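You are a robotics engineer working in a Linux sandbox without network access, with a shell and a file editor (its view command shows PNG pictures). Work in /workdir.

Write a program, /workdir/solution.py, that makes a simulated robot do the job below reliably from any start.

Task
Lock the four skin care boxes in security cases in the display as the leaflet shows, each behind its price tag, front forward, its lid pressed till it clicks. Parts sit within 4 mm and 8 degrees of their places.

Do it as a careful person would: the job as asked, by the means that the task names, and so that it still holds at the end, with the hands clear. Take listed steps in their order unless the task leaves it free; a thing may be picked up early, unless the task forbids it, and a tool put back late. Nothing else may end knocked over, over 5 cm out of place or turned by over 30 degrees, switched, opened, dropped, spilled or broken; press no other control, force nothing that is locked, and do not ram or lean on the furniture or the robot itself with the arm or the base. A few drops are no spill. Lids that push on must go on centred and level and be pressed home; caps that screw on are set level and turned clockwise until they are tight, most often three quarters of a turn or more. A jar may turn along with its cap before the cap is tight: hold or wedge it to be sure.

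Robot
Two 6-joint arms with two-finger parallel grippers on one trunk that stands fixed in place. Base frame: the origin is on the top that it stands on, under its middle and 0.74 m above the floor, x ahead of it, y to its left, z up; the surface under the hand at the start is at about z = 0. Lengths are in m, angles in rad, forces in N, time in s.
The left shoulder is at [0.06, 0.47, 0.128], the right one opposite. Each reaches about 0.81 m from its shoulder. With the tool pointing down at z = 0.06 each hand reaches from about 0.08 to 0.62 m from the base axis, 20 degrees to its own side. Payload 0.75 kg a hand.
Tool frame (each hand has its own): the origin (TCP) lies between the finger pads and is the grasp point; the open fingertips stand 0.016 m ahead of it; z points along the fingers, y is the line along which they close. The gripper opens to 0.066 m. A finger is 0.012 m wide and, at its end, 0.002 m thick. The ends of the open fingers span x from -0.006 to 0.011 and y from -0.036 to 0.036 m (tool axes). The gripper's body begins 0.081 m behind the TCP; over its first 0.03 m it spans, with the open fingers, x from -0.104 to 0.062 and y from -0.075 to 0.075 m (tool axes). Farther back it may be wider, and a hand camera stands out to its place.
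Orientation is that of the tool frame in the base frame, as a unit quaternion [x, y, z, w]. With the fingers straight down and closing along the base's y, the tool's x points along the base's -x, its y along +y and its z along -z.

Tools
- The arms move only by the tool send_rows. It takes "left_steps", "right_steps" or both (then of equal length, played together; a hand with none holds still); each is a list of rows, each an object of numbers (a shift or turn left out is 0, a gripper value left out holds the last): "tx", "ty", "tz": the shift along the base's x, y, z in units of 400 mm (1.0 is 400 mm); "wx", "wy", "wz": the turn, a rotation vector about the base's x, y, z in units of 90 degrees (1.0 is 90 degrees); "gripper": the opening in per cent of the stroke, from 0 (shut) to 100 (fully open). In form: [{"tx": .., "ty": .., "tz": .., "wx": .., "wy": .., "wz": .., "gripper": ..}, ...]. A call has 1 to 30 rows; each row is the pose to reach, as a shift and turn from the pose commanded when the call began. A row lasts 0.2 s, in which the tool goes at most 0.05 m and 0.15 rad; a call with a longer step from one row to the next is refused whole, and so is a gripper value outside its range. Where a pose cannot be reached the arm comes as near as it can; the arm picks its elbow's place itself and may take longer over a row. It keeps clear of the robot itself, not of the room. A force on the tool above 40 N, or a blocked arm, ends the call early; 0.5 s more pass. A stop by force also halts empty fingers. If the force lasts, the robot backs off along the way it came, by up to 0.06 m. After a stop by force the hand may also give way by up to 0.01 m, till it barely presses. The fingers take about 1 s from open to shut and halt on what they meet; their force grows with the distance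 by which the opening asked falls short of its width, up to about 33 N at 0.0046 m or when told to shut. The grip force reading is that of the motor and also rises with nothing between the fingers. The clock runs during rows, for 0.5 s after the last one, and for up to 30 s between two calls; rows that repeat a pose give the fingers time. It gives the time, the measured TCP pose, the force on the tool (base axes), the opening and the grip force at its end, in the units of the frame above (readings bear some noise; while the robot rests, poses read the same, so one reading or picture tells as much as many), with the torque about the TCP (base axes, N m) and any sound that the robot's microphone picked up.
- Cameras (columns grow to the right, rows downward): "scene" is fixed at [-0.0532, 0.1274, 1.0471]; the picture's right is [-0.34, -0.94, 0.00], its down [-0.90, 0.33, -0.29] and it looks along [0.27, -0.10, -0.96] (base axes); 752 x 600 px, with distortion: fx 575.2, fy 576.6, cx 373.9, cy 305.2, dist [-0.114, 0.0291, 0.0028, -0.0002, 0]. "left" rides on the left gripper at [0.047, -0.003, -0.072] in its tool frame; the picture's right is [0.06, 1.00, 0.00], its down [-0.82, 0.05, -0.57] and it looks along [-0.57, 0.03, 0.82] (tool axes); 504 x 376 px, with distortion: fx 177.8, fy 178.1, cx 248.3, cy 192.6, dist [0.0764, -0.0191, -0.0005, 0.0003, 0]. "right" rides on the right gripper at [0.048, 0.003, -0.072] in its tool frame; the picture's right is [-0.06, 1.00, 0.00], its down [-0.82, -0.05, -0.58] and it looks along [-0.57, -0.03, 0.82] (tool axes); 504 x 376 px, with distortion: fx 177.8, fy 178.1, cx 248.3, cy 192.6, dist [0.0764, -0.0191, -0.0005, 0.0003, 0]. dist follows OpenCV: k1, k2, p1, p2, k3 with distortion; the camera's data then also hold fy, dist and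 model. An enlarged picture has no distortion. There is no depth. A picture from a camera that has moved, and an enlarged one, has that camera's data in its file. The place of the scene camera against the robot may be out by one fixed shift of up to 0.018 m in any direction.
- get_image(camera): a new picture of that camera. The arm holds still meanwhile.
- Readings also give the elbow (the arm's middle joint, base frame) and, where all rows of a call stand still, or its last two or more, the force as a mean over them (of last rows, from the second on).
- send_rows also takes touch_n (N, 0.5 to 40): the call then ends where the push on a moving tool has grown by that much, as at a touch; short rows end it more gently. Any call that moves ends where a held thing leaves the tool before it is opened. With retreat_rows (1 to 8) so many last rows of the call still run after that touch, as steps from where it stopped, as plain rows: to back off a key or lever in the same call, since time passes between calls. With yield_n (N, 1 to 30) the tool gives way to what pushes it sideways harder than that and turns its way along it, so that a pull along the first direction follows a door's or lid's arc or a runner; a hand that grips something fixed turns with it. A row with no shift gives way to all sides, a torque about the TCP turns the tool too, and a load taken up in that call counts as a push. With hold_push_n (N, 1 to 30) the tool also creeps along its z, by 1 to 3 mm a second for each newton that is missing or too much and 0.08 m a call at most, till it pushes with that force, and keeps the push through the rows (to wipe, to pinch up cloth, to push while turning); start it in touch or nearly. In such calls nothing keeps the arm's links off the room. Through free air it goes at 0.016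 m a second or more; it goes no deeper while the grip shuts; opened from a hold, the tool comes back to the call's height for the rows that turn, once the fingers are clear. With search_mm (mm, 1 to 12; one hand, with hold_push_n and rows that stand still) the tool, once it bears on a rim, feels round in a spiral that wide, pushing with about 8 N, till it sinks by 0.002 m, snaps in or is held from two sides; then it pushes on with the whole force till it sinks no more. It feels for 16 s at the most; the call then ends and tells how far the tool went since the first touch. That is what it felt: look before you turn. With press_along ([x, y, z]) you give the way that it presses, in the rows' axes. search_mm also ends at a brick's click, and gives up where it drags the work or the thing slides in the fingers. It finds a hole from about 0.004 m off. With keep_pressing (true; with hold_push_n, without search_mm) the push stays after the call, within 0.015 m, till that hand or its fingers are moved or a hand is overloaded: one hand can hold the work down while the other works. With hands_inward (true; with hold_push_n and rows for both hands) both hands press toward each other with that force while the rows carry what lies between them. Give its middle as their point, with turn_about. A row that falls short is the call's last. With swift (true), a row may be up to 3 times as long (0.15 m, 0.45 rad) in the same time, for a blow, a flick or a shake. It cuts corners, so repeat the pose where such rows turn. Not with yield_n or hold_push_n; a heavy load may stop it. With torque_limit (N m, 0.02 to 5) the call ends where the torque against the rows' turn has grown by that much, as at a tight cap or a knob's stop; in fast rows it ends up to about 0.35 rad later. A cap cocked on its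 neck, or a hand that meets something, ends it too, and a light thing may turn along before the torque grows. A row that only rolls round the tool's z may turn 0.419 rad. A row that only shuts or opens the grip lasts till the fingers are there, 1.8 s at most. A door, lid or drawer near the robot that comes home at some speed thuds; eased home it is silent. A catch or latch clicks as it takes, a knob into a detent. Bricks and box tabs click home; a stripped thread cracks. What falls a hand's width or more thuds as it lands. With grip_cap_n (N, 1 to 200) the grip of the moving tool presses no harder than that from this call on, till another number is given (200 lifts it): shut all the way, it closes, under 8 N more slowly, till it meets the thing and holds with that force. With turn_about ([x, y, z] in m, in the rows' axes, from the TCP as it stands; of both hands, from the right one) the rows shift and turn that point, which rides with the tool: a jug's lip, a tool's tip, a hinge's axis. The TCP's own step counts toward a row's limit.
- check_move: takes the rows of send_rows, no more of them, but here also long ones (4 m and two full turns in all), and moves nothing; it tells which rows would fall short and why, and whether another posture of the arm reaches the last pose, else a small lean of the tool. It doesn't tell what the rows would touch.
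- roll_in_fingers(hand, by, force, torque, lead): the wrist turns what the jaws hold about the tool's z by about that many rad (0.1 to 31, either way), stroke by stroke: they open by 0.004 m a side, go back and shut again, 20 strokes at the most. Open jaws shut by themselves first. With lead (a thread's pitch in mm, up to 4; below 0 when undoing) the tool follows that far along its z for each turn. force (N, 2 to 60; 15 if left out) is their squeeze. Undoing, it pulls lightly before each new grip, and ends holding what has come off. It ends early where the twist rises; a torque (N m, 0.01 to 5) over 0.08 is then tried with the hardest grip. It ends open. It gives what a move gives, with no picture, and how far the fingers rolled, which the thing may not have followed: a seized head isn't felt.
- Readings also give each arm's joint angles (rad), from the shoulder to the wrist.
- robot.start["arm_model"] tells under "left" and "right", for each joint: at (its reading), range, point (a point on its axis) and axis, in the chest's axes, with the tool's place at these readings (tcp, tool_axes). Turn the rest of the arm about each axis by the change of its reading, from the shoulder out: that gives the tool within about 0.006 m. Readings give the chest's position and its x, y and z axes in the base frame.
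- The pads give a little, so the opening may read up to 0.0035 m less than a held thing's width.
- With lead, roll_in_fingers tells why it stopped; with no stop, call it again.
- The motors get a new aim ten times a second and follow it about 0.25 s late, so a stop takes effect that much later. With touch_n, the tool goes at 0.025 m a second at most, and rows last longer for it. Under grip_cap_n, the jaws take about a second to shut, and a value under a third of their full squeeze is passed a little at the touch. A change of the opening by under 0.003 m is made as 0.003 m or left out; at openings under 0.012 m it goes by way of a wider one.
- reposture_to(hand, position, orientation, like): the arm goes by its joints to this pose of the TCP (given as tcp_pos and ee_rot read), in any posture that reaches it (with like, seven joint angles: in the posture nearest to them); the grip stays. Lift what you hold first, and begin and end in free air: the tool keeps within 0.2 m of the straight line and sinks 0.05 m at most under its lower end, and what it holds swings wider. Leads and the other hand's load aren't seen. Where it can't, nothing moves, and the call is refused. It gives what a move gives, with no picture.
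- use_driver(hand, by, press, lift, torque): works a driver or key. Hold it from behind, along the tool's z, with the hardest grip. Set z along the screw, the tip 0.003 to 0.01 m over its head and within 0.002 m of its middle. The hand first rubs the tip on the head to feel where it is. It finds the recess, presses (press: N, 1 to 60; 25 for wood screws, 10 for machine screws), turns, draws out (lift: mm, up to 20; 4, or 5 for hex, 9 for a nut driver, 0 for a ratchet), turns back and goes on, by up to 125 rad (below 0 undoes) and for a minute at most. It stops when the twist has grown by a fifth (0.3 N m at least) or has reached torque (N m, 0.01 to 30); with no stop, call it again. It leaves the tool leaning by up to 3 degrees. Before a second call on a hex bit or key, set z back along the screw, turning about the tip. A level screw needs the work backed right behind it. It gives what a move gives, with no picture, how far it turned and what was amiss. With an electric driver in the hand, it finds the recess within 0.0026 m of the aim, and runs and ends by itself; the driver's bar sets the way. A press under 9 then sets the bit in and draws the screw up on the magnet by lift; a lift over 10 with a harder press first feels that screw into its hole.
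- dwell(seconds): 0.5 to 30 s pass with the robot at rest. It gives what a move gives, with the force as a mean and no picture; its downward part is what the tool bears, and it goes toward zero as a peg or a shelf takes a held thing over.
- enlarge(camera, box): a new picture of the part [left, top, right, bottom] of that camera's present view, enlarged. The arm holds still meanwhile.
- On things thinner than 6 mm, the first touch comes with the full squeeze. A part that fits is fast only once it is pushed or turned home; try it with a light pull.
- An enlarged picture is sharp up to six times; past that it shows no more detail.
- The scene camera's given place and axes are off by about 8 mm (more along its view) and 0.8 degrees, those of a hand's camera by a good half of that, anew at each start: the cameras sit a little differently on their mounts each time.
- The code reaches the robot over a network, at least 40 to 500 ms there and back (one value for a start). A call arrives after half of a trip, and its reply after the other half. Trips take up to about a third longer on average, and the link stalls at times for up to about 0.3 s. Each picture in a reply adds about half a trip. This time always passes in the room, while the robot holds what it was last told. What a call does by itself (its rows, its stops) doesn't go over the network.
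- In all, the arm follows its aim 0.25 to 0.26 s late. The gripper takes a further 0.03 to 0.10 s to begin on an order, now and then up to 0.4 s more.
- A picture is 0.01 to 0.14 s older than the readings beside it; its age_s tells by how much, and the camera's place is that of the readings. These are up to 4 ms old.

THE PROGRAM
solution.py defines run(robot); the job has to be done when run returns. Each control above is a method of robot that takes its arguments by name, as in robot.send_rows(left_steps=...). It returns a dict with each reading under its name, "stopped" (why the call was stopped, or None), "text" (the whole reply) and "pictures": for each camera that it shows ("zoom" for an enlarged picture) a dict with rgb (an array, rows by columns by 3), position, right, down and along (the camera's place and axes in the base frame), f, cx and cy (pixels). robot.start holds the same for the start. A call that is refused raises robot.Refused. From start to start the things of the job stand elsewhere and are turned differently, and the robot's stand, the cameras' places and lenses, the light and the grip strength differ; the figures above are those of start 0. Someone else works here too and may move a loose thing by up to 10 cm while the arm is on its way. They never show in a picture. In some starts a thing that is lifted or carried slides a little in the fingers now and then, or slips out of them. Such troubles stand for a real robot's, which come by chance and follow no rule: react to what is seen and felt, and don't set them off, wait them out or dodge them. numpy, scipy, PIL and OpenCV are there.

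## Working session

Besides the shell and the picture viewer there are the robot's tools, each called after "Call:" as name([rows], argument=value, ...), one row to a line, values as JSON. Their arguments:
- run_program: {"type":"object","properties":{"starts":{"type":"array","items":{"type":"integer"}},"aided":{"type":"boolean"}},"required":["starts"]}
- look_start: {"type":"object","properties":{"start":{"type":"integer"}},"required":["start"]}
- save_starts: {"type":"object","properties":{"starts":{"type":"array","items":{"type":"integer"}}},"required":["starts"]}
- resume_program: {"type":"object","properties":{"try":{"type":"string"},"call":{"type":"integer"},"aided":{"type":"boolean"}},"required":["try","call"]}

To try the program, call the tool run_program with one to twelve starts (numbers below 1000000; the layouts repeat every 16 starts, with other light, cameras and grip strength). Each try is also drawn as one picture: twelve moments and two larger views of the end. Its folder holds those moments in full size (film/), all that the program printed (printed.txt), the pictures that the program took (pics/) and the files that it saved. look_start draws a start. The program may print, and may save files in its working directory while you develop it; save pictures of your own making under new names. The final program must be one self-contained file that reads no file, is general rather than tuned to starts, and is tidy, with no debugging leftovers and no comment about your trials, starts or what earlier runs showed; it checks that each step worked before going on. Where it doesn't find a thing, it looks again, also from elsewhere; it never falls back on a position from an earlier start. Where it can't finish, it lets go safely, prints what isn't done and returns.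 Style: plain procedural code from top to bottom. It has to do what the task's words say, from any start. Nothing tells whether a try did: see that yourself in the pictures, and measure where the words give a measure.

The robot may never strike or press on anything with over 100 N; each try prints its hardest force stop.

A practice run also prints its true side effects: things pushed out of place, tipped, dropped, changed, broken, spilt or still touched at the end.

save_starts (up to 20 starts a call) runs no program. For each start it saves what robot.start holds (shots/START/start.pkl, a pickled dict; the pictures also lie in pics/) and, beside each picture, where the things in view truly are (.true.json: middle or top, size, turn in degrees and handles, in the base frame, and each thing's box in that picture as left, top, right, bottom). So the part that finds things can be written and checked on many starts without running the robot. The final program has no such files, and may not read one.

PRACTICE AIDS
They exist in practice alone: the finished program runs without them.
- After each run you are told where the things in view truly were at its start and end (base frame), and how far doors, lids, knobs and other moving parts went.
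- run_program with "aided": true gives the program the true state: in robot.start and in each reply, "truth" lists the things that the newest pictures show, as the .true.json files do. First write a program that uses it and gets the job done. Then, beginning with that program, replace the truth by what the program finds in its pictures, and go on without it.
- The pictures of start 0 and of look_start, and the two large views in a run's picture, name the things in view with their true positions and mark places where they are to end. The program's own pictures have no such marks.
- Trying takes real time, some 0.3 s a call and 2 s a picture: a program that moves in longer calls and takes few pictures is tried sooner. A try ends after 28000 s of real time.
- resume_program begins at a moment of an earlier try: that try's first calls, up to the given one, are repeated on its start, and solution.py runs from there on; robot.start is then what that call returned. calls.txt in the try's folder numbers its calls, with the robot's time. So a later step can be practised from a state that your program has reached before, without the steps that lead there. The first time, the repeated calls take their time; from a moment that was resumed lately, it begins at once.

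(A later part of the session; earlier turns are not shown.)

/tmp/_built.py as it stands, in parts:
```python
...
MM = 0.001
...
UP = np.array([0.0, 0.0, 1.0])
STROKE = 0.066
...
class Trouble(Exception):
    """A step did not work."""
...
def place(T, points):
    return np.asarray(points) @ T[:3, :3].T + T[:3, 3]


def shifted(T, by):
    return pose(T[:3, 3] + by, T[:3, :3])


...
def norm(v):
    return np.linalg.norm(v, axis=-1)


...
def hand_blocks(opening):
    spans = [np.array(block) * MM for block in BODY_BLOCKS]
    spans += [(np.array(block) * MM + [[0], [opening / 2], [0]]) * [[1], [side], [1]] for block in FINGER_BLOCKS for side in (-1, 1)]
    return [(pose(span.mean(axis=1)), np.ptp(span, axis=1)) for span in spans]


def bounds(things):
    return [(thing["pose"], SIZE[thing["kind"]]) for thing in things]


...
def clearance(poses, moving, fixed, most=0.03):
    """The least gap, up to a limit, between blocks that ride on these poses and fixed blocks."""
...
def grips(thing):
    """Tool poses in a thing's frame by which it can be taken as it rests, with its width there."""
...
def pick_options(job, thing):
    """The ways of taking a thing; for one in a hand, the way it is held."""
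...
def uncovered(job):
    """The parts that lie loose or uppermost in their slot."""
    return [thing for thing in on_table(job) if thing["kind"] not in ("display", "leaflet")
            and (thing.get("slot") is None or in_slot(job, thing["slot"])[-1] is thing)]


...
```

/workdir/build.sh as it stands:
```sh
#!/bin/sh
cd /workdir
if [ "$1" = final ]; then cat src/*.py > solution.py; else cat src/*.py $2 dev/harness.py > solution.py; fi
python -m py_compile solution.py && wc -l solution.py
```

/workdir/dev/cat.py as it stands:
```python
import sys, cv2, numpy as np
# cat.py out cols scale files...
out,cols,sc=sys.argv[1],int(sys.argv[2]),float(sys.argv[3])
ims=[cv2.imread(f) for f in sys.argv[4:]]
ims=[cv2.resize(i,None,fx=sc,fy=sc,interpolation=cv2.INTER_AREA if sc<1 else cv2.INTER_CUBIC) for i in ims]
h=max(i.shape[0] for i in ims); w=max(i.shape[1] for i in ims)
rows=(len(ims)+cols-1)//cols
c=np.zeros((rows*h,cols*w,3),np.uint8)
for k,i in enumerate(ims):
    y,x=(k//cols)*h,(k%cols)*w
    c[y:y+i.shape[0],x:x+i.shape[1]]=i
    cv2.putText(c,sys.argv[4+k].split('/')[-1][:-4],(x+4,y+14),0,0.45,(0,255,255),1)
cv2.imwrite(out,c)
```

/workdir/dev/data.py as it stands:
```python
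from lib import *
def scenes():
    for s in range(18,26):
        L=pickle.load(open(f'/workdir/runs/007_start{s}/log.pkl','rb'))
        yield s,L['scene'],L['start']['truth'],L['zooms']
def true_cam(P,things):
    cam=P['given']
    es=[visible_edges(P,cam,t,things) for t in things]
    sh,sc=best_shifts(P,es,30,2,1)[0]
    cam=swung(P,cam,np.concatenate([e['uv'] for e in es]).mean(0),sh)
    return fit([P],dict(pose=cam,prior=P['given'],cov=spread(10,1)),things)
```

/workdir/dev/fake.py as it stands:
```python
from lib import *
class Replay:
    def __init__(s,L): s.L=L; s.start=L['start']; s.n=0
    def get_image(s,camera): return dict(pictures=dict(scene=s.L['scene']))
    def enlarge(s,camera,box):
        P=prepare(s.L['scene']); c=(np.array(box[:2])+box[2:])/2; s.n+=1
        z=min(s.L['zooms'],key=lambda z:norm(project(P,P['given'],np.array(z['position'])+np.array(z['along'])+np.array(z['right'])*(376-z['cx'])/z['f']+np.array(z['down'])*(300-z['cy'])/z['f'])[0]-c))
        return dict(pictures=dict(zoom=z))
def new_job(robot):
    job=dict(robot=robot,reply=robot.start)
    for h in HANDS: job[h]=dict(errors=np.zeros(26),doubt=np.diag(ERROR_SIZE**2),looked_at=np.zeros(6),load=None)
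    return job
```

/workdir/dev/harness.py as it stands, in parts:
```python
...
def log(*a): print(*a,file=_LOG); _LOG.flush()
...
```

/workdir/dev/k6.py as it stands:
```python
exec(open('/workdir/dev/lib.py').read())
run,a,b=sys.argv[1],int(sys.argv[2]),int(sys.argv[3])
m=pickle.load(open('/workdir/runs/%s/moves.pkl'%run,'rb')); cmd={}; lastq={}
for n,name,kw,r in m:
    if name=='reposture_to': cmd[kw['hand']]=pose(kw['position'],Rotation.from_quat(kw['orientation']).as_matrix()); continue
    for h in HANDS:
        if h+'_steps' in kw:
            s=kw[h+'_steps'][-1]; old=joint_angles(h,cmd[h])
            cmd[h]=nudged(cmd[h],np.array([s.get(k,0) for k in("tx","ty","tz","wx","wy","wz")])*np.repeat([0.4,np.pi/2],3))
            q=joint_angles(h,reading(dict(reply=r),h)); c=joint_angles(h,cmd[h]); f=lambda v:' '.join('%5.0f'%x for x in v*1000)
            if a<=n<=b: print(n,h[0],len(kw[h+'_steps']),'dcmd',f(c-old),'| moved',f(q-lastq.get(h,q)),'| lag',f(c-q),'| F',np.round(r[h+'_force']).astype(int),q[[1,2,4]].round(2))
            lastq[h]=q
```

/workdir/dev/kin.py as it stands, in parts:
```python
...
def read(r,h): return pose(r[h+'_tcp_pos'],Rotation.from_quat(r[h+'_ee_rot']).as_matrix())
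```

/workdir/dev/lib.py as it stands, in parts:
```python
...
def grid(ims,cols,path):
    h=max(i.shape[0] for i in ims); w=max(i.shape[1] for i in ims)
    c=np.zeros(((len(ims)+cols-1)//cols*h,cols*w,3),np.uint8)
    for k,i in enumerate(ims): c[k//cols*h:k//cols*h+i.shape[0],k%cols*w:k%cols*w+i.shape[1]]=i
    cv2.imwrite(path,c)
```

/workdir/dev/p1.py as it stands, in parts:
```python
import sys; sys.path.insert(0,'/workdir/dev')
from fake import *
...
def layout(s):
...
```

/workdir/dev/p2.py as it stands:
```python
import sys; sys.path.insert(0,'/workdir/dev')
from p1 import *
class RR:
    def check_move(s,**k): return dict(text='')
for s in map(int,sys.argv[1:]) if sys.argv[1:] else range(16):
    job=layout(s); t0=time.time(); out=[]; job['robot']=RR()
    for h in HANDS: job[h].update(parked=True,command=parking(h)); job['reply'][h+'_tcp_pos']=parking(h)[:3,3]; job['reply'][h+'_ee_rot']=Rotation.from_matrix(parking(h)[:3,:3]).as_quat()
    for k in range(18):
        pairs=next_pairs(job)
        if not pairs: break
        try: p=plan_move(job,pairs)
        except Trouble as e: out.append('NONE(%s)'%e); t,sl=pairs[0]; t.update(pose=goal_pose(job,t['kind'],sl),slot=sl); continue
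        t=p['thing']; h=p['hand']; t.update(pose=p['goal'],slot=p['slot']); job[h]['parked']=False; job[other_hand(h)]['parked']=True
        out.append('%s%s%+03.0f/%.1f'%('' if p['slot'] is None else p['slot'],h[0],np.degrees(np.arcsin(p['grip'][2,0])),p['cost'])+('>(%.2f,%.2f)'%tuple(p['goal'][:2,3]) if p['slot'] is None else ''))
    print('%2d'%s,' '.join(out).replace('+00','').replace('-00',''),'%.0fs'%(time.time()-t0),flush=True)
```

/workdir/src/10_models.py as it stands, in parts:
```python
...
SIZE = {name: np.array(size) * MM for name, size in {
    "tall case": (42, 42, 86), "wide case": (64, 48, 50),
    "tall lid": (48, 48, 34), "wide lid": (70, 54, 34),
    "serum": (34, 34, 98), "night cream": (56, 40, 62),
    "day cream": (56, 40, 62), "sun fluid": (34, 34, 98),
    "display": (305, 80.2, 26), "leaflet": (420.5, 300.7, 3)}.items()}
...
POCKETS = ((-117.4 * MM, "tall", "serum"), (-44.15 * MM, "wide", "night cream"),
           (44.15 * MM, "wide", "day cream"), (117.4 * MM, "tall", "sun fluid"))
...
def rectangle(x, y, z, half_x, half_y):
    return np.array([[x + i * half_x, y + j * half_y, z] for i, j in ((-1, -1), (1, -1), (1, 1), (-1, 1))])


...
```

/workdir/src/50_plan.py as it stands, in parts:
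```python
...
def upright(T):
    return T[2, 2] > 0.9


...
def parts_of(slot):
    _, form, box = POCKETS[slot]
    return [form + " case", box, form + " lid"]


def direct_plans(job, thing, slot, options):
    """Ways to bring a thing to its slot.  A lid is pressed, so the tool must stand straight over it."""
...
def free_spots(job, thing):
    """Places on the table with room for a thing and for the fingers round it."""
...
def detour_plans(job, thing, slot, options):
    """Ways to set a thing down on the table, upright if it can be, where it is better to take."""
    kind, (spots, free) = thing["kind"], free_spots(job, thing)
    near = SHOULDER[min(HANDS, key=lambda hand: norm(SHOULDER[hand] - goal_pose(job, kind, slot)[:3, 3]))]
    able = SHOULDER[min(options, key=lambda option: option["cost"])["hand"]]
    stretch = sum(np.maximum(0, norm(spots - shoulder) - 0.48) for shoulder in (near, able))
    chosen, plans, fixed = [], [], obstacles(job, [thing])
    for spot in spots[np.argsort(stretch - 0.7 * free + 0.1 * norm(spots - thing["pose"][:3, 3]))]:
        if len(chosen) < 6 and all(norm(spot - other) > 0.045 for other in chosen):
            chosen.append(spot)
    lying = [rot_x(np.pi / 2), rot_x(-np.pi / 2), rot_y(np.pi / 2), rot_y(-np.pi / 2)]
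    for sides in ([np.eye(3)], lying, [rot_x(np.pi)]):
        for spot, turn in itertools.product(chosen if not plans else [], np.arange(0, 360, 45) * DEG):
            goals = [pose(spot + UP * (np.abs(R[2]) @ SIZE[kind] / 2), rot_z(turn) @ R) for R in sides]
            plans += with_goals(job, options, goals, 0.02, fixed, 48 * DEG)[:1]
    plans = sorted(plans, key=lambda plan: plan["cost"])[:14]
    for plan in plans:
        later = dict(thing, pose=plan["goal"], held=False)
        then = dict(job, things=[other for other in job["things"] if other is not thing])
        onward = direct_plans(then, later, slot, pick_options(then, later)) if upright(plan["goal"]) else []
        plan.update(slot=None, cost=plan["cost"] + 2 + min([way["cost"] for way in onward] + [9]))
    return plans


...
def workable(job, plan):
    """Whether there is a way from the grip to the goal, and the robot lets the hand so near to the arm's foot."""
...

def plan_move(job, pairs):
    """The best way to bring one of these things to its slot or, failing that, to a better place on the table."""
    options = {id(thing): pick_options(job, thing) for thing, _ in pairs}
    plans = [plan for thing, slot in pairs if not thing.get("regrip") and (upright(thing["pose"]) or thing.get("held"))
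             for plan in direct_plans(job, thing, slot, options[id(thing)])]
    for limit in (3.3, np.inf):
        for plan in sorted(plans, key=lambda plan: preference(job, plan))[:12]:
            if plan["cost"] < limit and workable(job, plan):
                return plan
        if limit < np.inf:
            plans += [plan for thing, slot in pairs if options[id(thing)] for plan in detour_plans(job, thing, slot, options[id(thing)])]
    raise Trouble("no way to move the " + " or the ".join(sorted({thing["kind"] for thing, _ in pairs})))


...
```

```bash
cd /workdir && cat > dev/p3.py <<'E'
import sys; sys.path.insert(0,'/workdir/dev')
from p1 import *
ims=[]
for s in (11,7,10):
    job=layout(s)
    im=np.full((420,520,3),255,np.uint8)
    for t in job['things']:
        c=place(t['pose'],rectangle(0,0,0,*SIZE[t['kind']][:2]/2)) if t['kind']!='leaflet' else place(t['pose'],rectangle(0,0,0,*SIZE[t['kind']][:2]/2))
        uv=np.c_[260-c[:,1]*500,400-c[:,0]*500].astype(np.int32); cv2.polylines(im,[uv],True,(0,0,0)); cv2.putText(im,''.join(w[0] for w in t['kind'].split()),tuple(map(int,uv.mean(0)+[-8,4])),0,0.4,(0,0,255))
    ims.append(im)
    for t in job['things']:
        if t['kind']=='wide case':
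            print(s,t['pose'][:3,3],len(pick_options(job,t)))
            for o in job['things']:
                if o is not t:
                    g=max(clearance([shifted(t['pose']@G,UP*h) for h in np.linspace(0,0.055,4)],hand_blocks(STROKE),bounds([o])) for G,w in grips(t))
                    if g<0.012: print('    ',o['kind'],'%.1f'%(g/MM),o['pose'][:3,3])
grid(ims,3,'/tmp/a.png')
E
python dev/p3.py
```

```text
11 [0.32  0.211 0.025] 3
     tall case 8.1 [0.318 0.291 0.043]
11 [ 0.307 -0.114  0.025] 19
     display 11.2 [0.214 0.01  0.013]
7 [0.346 0.31  0.025] 14
7 [ 0.361 -0.072  0.025] 11
10 [0.33  0.213 0.025] 17
10 [ 0.319 -0.086  0.025] 19
```

View /tmp/a.png

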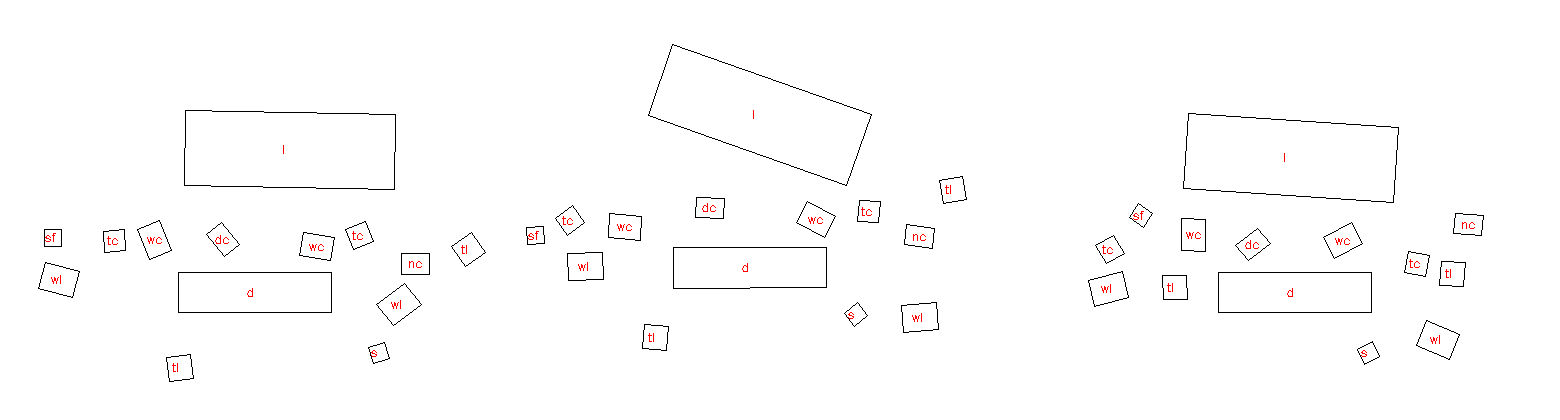

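```bash
cd /workdir && python - <<'E'
def sub(path,old,new,count=1):
    s=open(path).read(); assert old in s,(path,old); open(path,'w').write(s.replace(old,new,count))
p='src/50_plan.py'
s=open(p).read()
s=s[:s.index('def plan_move')]+'''def slot_for(kind):
    return next(slot for slot in range(len(POCKETS)) if kind in parts_of(slot))


def preference(job, plan):
    """Cheap plans first; among like ones, the hand that is out and the low parts, which tall ones would hem in."""
    tall = plan["slot"] is not None and POCKETS[plan["slot"]][1] == "tall"
    return plan["cost"] + 0.3 * job[plan["hand"]]["parked"] + 2.2 * tall + plan["thing"].get("failures", 0)


def best_of(job, plans, limit=np.inf):
    ranked = sorted((plan for plan in plans if plan["cost"] < limit), key=lambda plan: preference(job, plan))
    return next((plan for plan in ranked[:12] if workable(job, plan)), None)


def plan_move(job, pairs):
    """The best way to bring one of these things to its slot; else to a better place on the table; else to clear a neighbour away."""
    options = {id(thing): pick_options(job, thing) for thing, _ in pairs}
    plans = [plan for thing, slot in pairs if not thing.get("regrip") and (upright(thing["pose"]) or thing.get("held"))
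             for plan in direct_plans(job, thing, slot, options[id(thing)])]
    plan = best_of(job, plans, 3.3) or best_of(job, plans + [
        plan for thing, slot in pairs for plan in detour_plans(job, thing, slot, options[id(thing)])])
    stuck = pairs[0][0]
    for other in sorted(uncovered(job), key=lambda other: norm(other["pose"][:2, 3] - stuck["pose"][:2, 3]))[:4]:
        if not plan and not stuck.get("held") and other is not stuck and (other.get("slot") is None or "case" in other["kind"]):
            plan = best_of(job, detour_plans(job, other, slot_for(other["kind"]), pick_options(job, other)))
            stuck["failures"] = stuck.get("failures", 0) + bool(plan)
    if not plan:
        raise Trouble("no way to move the " + stuck["kind"])
    return plan
'''
s=s.replace('''    kind, (spots, free) = thing["kind"], free_spots(job, thing)
''','''    if not options:
        return []
    kind, (spots, free) = thing["kind"], free_spots(job, thing)
''')
open(p,'w').write(s)
E
./build.sh; (python dev/p2.py 0 1 2 3 4 5 6 7 > /tmp/p2a.txt 2>&1 &  python dev/p2.py 8 9 10 11 12 13 14 15 > /tmp/p2b.txt 2>&1; wait); cat /tmp/p2a.txt /tmp/p2b.txt
```

```text
1697 solution.py
 0 2r/1.0 1l/1.7 0l/0.0 3r/0.0 1r/0.3 2l/0.4 0r-27/2.1 l/2.0>(0.10,0.00) 3r/0.0 2r/0.3 1l/1.0 0l/0.0 3r/0.0 6s
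 1 2r/1.0 1l/1.0 0l/0.0 3r/0.0 2l/0.0 1r/0.3 3l-27/1.7 0r-27/2.1 1l/0.0 2r/1.0 3r/0.0 0l-09/0.9 4s
 2 2r/1.0 1l/1.0 0l/0.0 3r/0.0 1r-09/0.3 2l/0.1 3l-27/2.0 r/2.0>(0.12,0.00) 0l/0.0 1l/0.0 2r/0.0 3r/0.0 0l/0.0 6s
 3 1l/1.0 2l/1.2 0l/0.0 3r/0.0 2l/0.0 1r-18/1.2 3l-18/0.9 0l-18/1.3 2r/0.0 3r/0.0 1l/2.0 0l/0.4 3s
 4 2r/1.0 3r/0.0 0l/0.0 1l/1.0 2l/0.4 1r-09/0.5 0l-18/1.4 3l-27/2.0 2r/0.0 1l/0.5 0l/0.0 3r/0.0 3s
 5 1l/1.0 2r/1.0 3r/0.0 0l/0.0 1r-18/1.2 2l-09/2.4 0l-18/0.9 3l-36/2.9 1l/0.0 2r/0.0 3r/0.0 0l/0.3 4s
 6 2l/1.0 1l/1.7 0l/0.0 3r/0.0 1r-09/0.3 3l-27/2.1 0l-36/2.9 l/2.5>(0.14,0.00) 2l/0.2 1l/0.0 2r/0.0 0l/0.0 5s
 7 1l/1.0 2r/1.0 3r/0.0 0l/0.0 2l/0.0 1r-18/1.2 3l-18/0.9 0l-27/2.0 1l/0.0 2r/0.0 3r/0.0 0l/0.0 4s
 8 2r/1.0 1l/1.8 0l/0.0 3r/0.0 2l/0.1 1r-18/1.2 3l-18/0.9 r/2.0>(0.12,0.00) 0l/0.0 1l/0.0 2r/0.0 3r/0.0 0l/0.0 6s
 9 1r/1.0 2l-09/1.8 0l/0.0 3r/0.0 1r/0.0 2r-09/0.5 0r-18/1.5 l/2.0>(0.12,0.00) 3r/0.0 1r/0.0 2l-09/1.0 0l/0.4 3r/1.0 5s
10 1r/1.0 2l/1.1 0l/0.0 3r/0.0 1r/0.3 2l/0.4 3l-27/1.7 0r-27/2.1 2r/0.0 1l-09/1.0 0l/0.0 3r/0.0 4s
11 1r/1.8 3r/0.0 0l/0.0 2l/1.0 2l/0.0 1r-09/1.2 3l-27/1.7 0r-27/2.1 2r/0.0 1l/0.0 0l/0.0 3r/0.0 3s
12 1l/1.0 2r/1.0 3r/0.0 0l/0.0 1r/0.0 2l-09/0.8 0r-18/0.9 3l-36/2.8 1r-09/0.4 2l+09/1.8 0l/0.0 3r/0.0 4s
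13 1l/1.0 2r/1.0 3r/0.0 0l/0.0 1r/0.0 2r-09/0.8 0r-18/1.5 l/2.0>(0.12,0.00) 3r/0.0 2r/0.0 1l/0.0 0l/0.0 3r/0.0 6s
14 1l/1.0 2r/1.0 3r/0.0 0l/0.0 1r/0.0 2r/0.0 3l-36/2.8 r/2.5>(0.08,-0.08) 0l/0.5 1l/0.0 2r/1.0 3r/0.0 0l/0.0 10s
15 2r/1.0 3r/0.0 0l/0.0 1l+09/2.9 2l/0.0 1r-18/1.2 3l-18/0.9 0l-36/2.7 1l/0.1 2r-09/0.3 0l/0.0 3s
```

Call:
run_program(starts=[32,33,34,35], aided=true)

```text
start 32: the program ran to its end; ended at 1022 s after 420 calls; force stops 0; side effects: care orange is still touched; picture: runs/014_start32/film.png
truly, at the start (base frame, m): tall security case middle [0.379, 0.322, 0.043], turned -42.0 degrees; serum box middle [0.135, -0.181, 0.049], turned -103.0 degrees; wide security case middle [0.374, 0.198, 0.025], turned -44.0 degrees; night cream box middle [0.425, -0.262, 0.031], turned -73.0 degrees; wide security case middle [0.389, -0.042, 0.025], turned -119.0 degrees; day cream box middle [0.337, 0.099, 0.031], turned 111.0 degrees; tall security case middle [0.242, -0.235, 0.043], turned -109.0 degrees; sun fluid box middle [0.276, 0.419, 0.049], turned 160.0 degrees; tall lock lid middle [0.068, 0.194, 0.017], turned -19.0 degrees; wide lock lid middle [0.203, 0.341, 0.017], turned -88.0 degrees; wide lock lid middle [0.069, -0.291, 0.017], turned -51.0 degrees; tall lock lid middle [0.27, -0.435, 0.017], turned -136.0 degrees; security case leaflet middle [0.576, 0.099, 0.133], turned -89.0 degrees
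truly, at the end (base frame, m): tall security case middle [0.129, -0.059, 0.021], turned 159.0 degrees; serum box middle [0.116, -0.096, 0.02], turned 160.0 degrees; wide security case middle [0.215, -0.033, 0.033], turned -90.0 degrees; night cream box middle [0.214, 0.052, 0.043], turned -90.0 degrees; wide security case middle [0.215, 0.053, 0.033], turned -90.0 degrees; day cream box middle [0.215, -0.033, 0.043], turned -90.0 degrees; tall security case middle [0.2, -0.107, 0.045], turned 0.0 degrees; sun fluid box middle [0.072, 0.004, 0.049], turned -87.0 degrees; tall lock lid middle [0.068, 0.194, 0.017], turned -19.0 degrees; wide lock lid middle [0.203, 0.341, 0.017], turned -88.0 degrees; wide lock lid middle [0.069, -0.291, 0.017], turned -51.0 degrees; tall lock lid middle [0.27, -0.435, 0.017], turned -136.0 degrees
CRASH , in follow
    send(job, hand, commands + commands[-1:], opening)
  File "solution.py", line 719, in send
    reply = job["reply"] = job["robot"].send_rows(**{hand + "_steps": rows})
  File "solution.py", line 1627, in call
    if s.n>LIMIT: raise RuntimeError('call limit')
RuntimeError: call limit
8 troubles ['the serum is not seen where it was set down', 'the sun fluid is not seen where it was', 'the tall case is not seen where it was', 'the tall case is not seen where it was']

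start 33: the program ran to its end; ended at 453 s after 372 calls; force stops 0; side effects: none; picture: runs/014_start33/film.png
truly, at the start (base frame, m): tall security case middle [0.339, 0.383, 0.043], turned 133.0 degrees; serum box middle [0.115, -0.245, 0.049], turned -80.0 degrees; wide security case middle [0.407, 0.199, 0.025], turned -114.0 degrees; night cream box middle [0.299, -0.35, 0.031], turned -92.0 degrees; wide security case middle [0.328, -0.074, 0.025], turned -75.0 degrees; day cream box middle [0.33, 0.059, 0.031], turned -172.0 degrees; tall security case middle [0.223, -0.211, 0.043], turned -120.0 degrees; sun fluid box middle [0.395, 0.309, 0.049], turned -42.0 degrees; tall lock lid middle [0.302, 0.136, 0.017], turned -81.0 degrees; wide lock lid middle [0.117, 0.225, 0.017], turned -99.0 degrees; wide lock lid middle [0.077, -0.326, 0.017], turned -71.0 degrees; tall lock lid middle [0.279, -0.44, 0.017], turned 43.0 degrees; security case leaflet middle [0.537, -0.127, 0.133], turned -71.0 degrees
truly, at the end (base frame, m): tall security case middle [0.216, 0.128, 0.051], turned 90.0 degrees; serum box middle [0.217, 0.128, 0.061], turned -90.0 degrees; wide security case middle [0.215, 0.053, 0.033], turned 90.0 degrees; night cream box middle [0.215, 0.052, 0.043], turned -90.0 degrees; wide security case middle [0.214, -0.035, 0.033], turned -90.0 degrees; day cream box middle [0.215, -0.036, 0.043], turned -90.0 degrees; tall security case middle [0.216, -0.108, 0.051], turned -180.0 degrees; sun fluid box middle [0.215, -0.107, 0.061], turned -91.0 degrees; tall lock lid middle [0.216, 0.128, 0.103], turned 0.0 degrees; wide lock lid middle [0.215, 0.053, 0.067], turned -90.0 degrees; wide lock lid middle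 [0.077, -0.326, 0.017], turned -71.0 degrees; tall lock lid middle [0.216, -0.108, 0.103], turned 90.0 degrees; shelf divider middle [0.285, -0.85, 0.037], turned -90.0 degrees; shelf divider middle [0.285, -0.892, 0.037], turned -90.0 degrees; shelf divider middle [0.285, -0.934, 0.037], turned -90.0 degrees; shelf ticket middle [0.21, -1.022, 0.03], turned -90.0 degrees
6 troubles ['no way to move the wide lid', 'no way to move the wide lid', 'no way to move the wide lid', 'no way to move the wide lid']

start 34: the program ran to its end; ended at 662 s after 420 calls; force stops 0; side effects: none; picture: runs/014_start34/film.png
truly, at the start (base frame, m): tall security case middle [0.372, 0.374, 0.043], turned -52.0 degrees; serum box middle [0.262, -0.201, 0.049], turned 58.0 degrees; wide security case middle [0.394, 0.216, 0.025], turned 42.0 degrees; night cream box middle [0.383, -0.353, 0.031], turned -91.0 degrees; wide security case middle [0.372, -0.015, 0.025], turned -104.0 degrees; day cream box middle [0.379, 0.098, 0.031], turned -82.0 degrees; tall security case middle [0.343, -0.216, 0.043], turned -109.0 degrees; sun fluid box middle [0.419, 0.301, 0.049], turned -85.0 degrees; tall lock lid middle [0.142, 0.16, 0.017], turned 119.0 degrees; wide lock lid middle [0.224, 0.351, 0.017], turned -125.0 degrees; wide lock lid middle [0.297, -0.328, 0.017], turned -121.0 degrees; tall lock lid middle [0.297, -0.433, 0.017], turned -86.0 degrees; security case leaflet middle [0.621, 0.089, 0.133], turned -100.0 degrees
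truly, at the end (base frame, m): tall security case middle [0.249, 0.127, 0.045], turned 90.0 degrees; serum box middle [0.261, -0.205, 0.049], turned 58.0 degrees; wide security case middle [0.265, 0.055, 0.033], turned 90.0 degrees; night cream box middle [0.266, 0.054, 0.043], turned -89.0 degrees; wide security case middle [0.266, -0.034, 0.033], turned -90.0 degrees; day cream box middle [0.267, -0.034, 0.043], turned -90.0 degrees; tall security case middle [0.393, 0.101, 0.021], turned 164.0 degrees; sun fluid box middle [0.385, 0.108, 0.02], turned -2.0 degrees; tall lock lid middle [0.142, 0.16, 0.017], turned 119.0 degrees; wide lock lid middle [0.224, 0.351, 0.017], turned -125.0 degrees; wide lock lid middle [0.297, -0.328, 0.017], turned -121.0 degrees; tall lock lid middle [0.297, -0.433, 0.017], turned -86.0 degrees; shelf divider middle [0.335, -0.85, 0.037], turned -90.0 degrees; shelf divider middle [0.335, -0.892, 0.037], turned -90.0 degrees; shelf divider middle [0.335, -0.934, 0.037], turned -90.0 degrees; shelf ticket middle [0.26, -1.022, 0.03], turned -90.0 degrees
CRASH 3, 3], 4.5)
  File "solution.py", line 932, in enlarged
    return prepare(job["robot"].enlarge(camera="scene", box=[int(v) for v in np.r_[uv - half, uv + half]])["pictures"]["zoom"])
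  File "solution.py", line 1627, in call
    if s.n>LIMIT: raise RuntimeError('call limit')
RuntimeError: call limit
9 troubles ['the wide case is not seen where it was', 'the wide case is not seen where it was', 'the wide case is not seen where it was', 'the wide case is not seen where it was']

start 35: the program ran to its end; ended at 575 s after 412 calls; force stops 0; side effects: none; picture: runs/014_start35/film.png
truly, at the start (base frame, m): tall security case middle [0.382, 0.409, 0.043], turned -82.0 degrees; serum box middle [0.158, -0.129, 0.049], turned -108.0 degrees; wide security case middle [0.369, 0.293, 0.025], turned 111.0 degrees; night cream box middle [0.45, -0.223, 0.031], turned -44.0 degrees; wide security case middle [0.365, -0.004, 0.025], turned -28.0 degrees; day cream box middle [0.402, 0.184, 0.031], turned -128.0 degrees; tall security case middle [0.232, -0.199, 0.043], turned -113.0 degrees; sun fluid box middle [0.395, 0.477, 0.049], turned -102.0 degrees; tall lock lid middle [0.168, 0.185, 0.017], turned -76.0 degrees; wide lock lid middle [0.22, 0.42, 0.017], turned -75.0 degrees; wide lock lid middle [0.14, -0.279, 0.017], turned -102.0 degrees; tall lock lid middle [0.283, -0.363, 0.017], turned -80.0 degrees; security case leaflet middle [0.584, 0.141, 0.133], turned -88.0 degrees
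truly, at the end (base frame, m): tall security case middle [0.375, 0.348, 0.021], turned -84.0 degrees; serum box middle [0.158, -0.129, 0.049], turned -108.0 degrees; wide security case middle [0.264, 0.104, 0.033], turned 90.0 degrees; night cream box middle [0.264, 0.105, 0.043], turned -90.0 degrees; wide security case middle [0.265, 0.016, 0.033], turned -90.0 degrees; day cream box middle [0.265, 0.015, 0.043], turned -90.0 degrees; tall security case middle [0.265, -0.057, 0.051], turned -1.0 degrees; sun fluid box middle [0.264, -0.056, 0.061], turned -91.0 degrees; tall lock lid middle [0.14, 0.179, 0.017], turned -90.0 degrees; wide lock lid middle [0.22, 0.42, 0.017], turned -75.0 degrees; wide lock lid middle [0.265, 0.016, 0.067], turned -90.0 degrees; tall lock lid middle [0.265, -0.057, 0.103], turned 89.0 degrees; shelf divider middle [0.335, -0.8, 0.037], turned -90.0 degrees; shelf divider middle [0.335, -0.842, 0.037], turned -90.0 degrees; shelf divider middle [0.335, -0.884, 0.037], turned -90.0 degrees; shelf ticket middle [0.26, -0.972, 0.03], turned -90.0 degrees
8 troubles ['the left arm fell short: stopped in row 5 (left hand): the h', 'the tall case is not seen where it was', 'the tall case is not seen where it was', 'the tall case is not seen where it was']
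```

```bash
cd /workdir && cat > dev/lg.sh <<'E'
#!/bin/sh
# compact log: events, and the look before each trouble
awk -v W=${W:-170} '/^  L[0-9]/{last=$0; next} /TROUBLE|SLID/{if(last!=""){gsub(/  +/," ",last); print substr(last,1,W+40)}; last=""} /gripped|PUT slot/{next} /^(SURVEY|FIRST)/{s=$1" "$2" "$3; for(i=4;i<=NF;i++) if($i~/[!~\[\]\x27]/) s=s" "$i; print s; next} {print substr($0,1,W)}' /workdir/runs/$1/log.txt
E
chmod +x dev/lg.sh; dev/lg.sh 014_start32 | head -48
```

```text
FIRST d(214,10,13) s(134,-182,49) []
PICK #9 t=6 wide case [ 0.389 -0.043  0.025] right tilt -0 cost 1.0 slot 1 
PICK #34 t=39 wide case [0.374 0.199 0.025] left tilt -0 cost 1.6 slot 2 
PICK #51 t=69 tall case [0.379 0.323 0.043] left tilt -0 cost 0.0 slot 0 
PICK #68 t=88 tall case [ 0.243 -0.237  0.043] right tilt 0 cost 0.0 slot 3 
PICK #84 t=115 night cream [ 0.426 -0.264  0.031] right tilt -0 cost 0.3 slot 1 read
PICK #101 t=135 day cream [0.336 0.1   0.03 ] left tilt -0 cost 0.4 slot 2 read
PICK #120 t=170 serum [ 0.134 -0.182  0.049] right tilt -27 cost 2.0 slot 0 read
 L052 #137 t=204 r ok 0.3s arm[ -0.0 0.1 -0.5 |-0.05 0.09 -0.01] d:0.85/65 s:0.18/56 sf:0.71/24 tl:1.00/55 wl:0.01/29 tc:0.07/21
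  TROUBLE the serum is not seen where it was set down
SURVEY #145 0.2s s(215,127,60)!missed tc(215,127,51)!missed []
VISIT #145 [0.215 0.127 0.06 ]
VISIT #148 [0.215 0.127 0.06 ]
VISIT #150 [0.14 0.15 0.  ]
VISIT #152 [ 0.14 -0.15  0.  ]
VISIT #157 [0.32 0.1  0.  ]
VISIT #162 [ 0.32 -0.1   0.  ]
VISIT #167 [0.26 0.34 0.  ]
VISIT #172 [ 0.26 -0.34  0.  ]
VISIT #176 [0.42 0.28 0.  ]
VISIT #180 [ 0.42 -0.28  0.  ]
VISIT #184 [0.25 0.5  0.  ]
VISIT #187 [ 0.25 -0.5   0.  ]
PICK #191 t=359 sun fluid [0.276 0.42  0.049] left tilt 0 cost 2.0 DETOUR [0.1   0.    0.049] read
PICK #204 t=385 sun fluid [0.099 0.001 0.049] right tilt 0 cost 0.0 slot 3 read
 L069 #209 t=401 r FAIL 0.3s arm[ -0.2 -0.6 0.0 |-0.01 0.04 -0.05] d:0.39/174 nc:0.66/12 dc:0.72/17 sf:0.03/32 tl:0.94/12 wc:0.38/15 wc:0.01/12
  TROUBLE the sun fluid is not seen where it was
  FOUND serum [ 0.116 -0.096  0.017] [-0.  1. -0.] 0.82
SURVEY #217 0.8s s~(116,-96,17) tc(215,127,51)!missed tc(214,-107,51)!missed []
VISIT #217 [0.215 0.127 0.051]
VISIT #220 [ 0.214 -0.107  0.051]
VISIT #225 [0.215 0.127 0.051]
  FOUND tall case [ 0.11  -0.202  0.043] [-0.  0.  1.] 0.72
VISIT #230 [ 0.214 -0.107  0.051]
VISIT #235 [0.14 0.15 0.  ]
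  FOUND tall case [ 0.163 -0.157  0.043] [0. 0. 1.] 0.64
PICK #240 t=492 tall case [ 0.11  -0.202  0.043] right tilt -0 cost 0.0 slot 3 
 L075 #245 t=510 r FAIL 0.2s arm[ 0.2 0.5 -0.2 | 0.04 0.13 0.05] d:0.44/62 s:0.65/66 sf:0.06/28 wl:0.95/39 tc:0.07/57 tc:0.01/69
  TROUBLE the tall case is not seen where it was
  FOUND sun fluid [0.073 0.003 0.049] [0. 0. 1.] 0.64
  FOUND tall case [ 0.131 -0.057  0.021] [ 0.  1. -0.] 0.62
SURVEY #255 1.9s s~(114,-96,17) tc~(131,-57,21) tc(110,-202,43)!lost!missed ['tall case']
VISIT #255 [ 0.11  -0.202  0.043]
VISIT #258 [0.14 0.15 0.  ]
VISIT #263 [ 0.14 -0.15  0.  ]
VISIT #268 [0.32 0.1  0.  ]
VISIT #273 [ 0.32 -0.1   0.  ]
VISIT #278 [0.26 0.34 0.  ]
```

View /workdir/runs/014_start32/film.png

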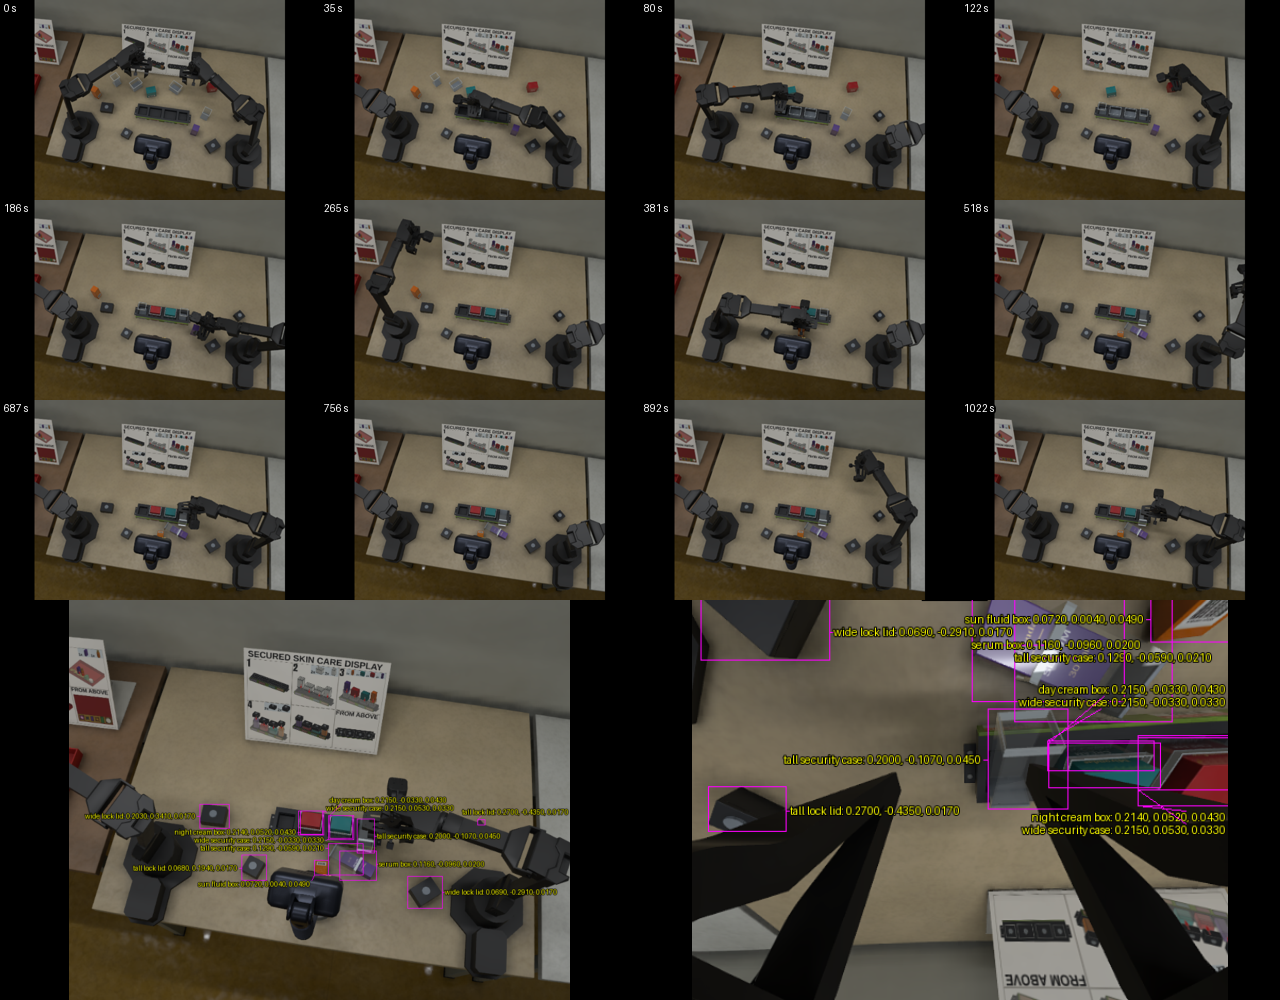

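```bash
cd /workdir && sed -n '/PICK #120/,/TROUBLE/p' runs/014_start32/log.txt | cut -c1-250; python dev/k6.py 014_start32 128 137; python dev/cat.py /tmp/a.png 3 0.55 runs/014_start32/looks/0{48,49,50,51,52,53}.jpg
```

```text
PICK #120 t=170 serum [ 0.134 -0.182  0.049] right tilt -27 cost 2.0 slot 0 read
  L047 #124 t=184 r ok 0.1s arm[ -0.1  -2.0  -1.0 | 0.08  0.09  0.17] d:0.54/118 s:0.98/65 nc:0.78/11 dc:0.65/13 sf:0.74/15 tl:0.85/10 wl:0.70/15
  L048 #126 t=186 r ok 0.1s arm[ -0.3   0.0  -0.4 |-0.05 -0.01  0.03] d:0.68/67 s:0.99/73 nc:0.80/11 dc:0.30/18 sf:0.63/13 tl:0.60/13 wl:0.69/15
  gripped 33.0 force 33
  L049 #129 t=192 r ok 0.1s arm[  0.5   1.1  -0.0 | 0.04  0.16 -0.09] inhand[ -0.0   0.0   0.1 |-0.12 -0.07 -0.22] goal[  0.2   0.3 100.7 | 0.32 -0.01 -0.05] d:0.81/37 tl:1.00/50 tc:1.00/15 *s:0.95/58
  L050 #131 t=193 r ok 0.1s arm[ -0.4   0.2   0.0 | 0.22 -0.09  0.02] inhand[ -0.1  -0.1   0.2 | 0.16  0.02  0.26] goal[ -0.2  -0.4  85.1 | 0.03  0.08 -0.43] d:0.84/41 sf:0.93/5 tl:1.00/51 tc:1.00/14 *s:0.97/58
  L051 #133 t=195 r ok 0.1s arm[ -0.0   0.1   0.1 | 0.02 -0.08 -0.05] inhand[  0.2  -0.0  -0.2 | 0.06  0.13 -0.05] goal[  0.4  -1.0  79.1 |-0.34 -0.13 -0.46] d:0.91/42 sf:0.91/7 tl:1.00/51 tc:1.00/14 *s:0.99/58
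  L052 #137 t=204 r ok 0.3s arm[ -0.0   0.1  -0.5 |-0.05  0.09 -0.01] d:0.85/65 s:0.18/56 sf:0.71/24 tl:1.00/55 wl:0.01/29 tc:0.07/21
  TROUBLE the serum is not seen where it was set down
128 r 19 dcmd   -58   971 -1756   135   752  -288 | moved   -52  1014 -1750   126   747  -278 | lag    -3   -44    -4     4    -3    -1 | F [3 9 2] [0.65 0.73 1.26]
130 r 3 dcmd     1   -11    56     0   -41    -7 | moved    -1    -9    65     3   -47    -5 | lag    -2   -46   -13     2     2    -3 | F [ 3 11  2] [0.64 0.8  1.21]
132 r 4 dcmd    -0    -3    37     3   -29    -3 | moved    -0    -1    22    -2   -16    -1 | lag    -2   -48     3     6   -10    -5 | F [ 4 10  1] [0.64 0.82 1.2 ]
134 r 8 dcmd    -4    52   229    24  -233   -48 | moved    -3    11   230    29  -232   -51 | lag    -2    -6     2     2   -11    -1 | F [0 3 4] [0.65 1.05 0.96]
135 r 1 dcmd     0     0     0     0     0     0 | moved    -0    -1     7     2   -17    -8 | lag    -2    -5    -5     0     6     6 | F [0 4 7] [0.65 1.06 0.95]
136 r 4 dcmd     0   -57  -109   -11   113    15 | moved    -0   -14   -90   -13   112    19 | lag    -2   -49   -24     3     6     2 | F [-1  0 -5] [0.64 0.97 1.06]
```

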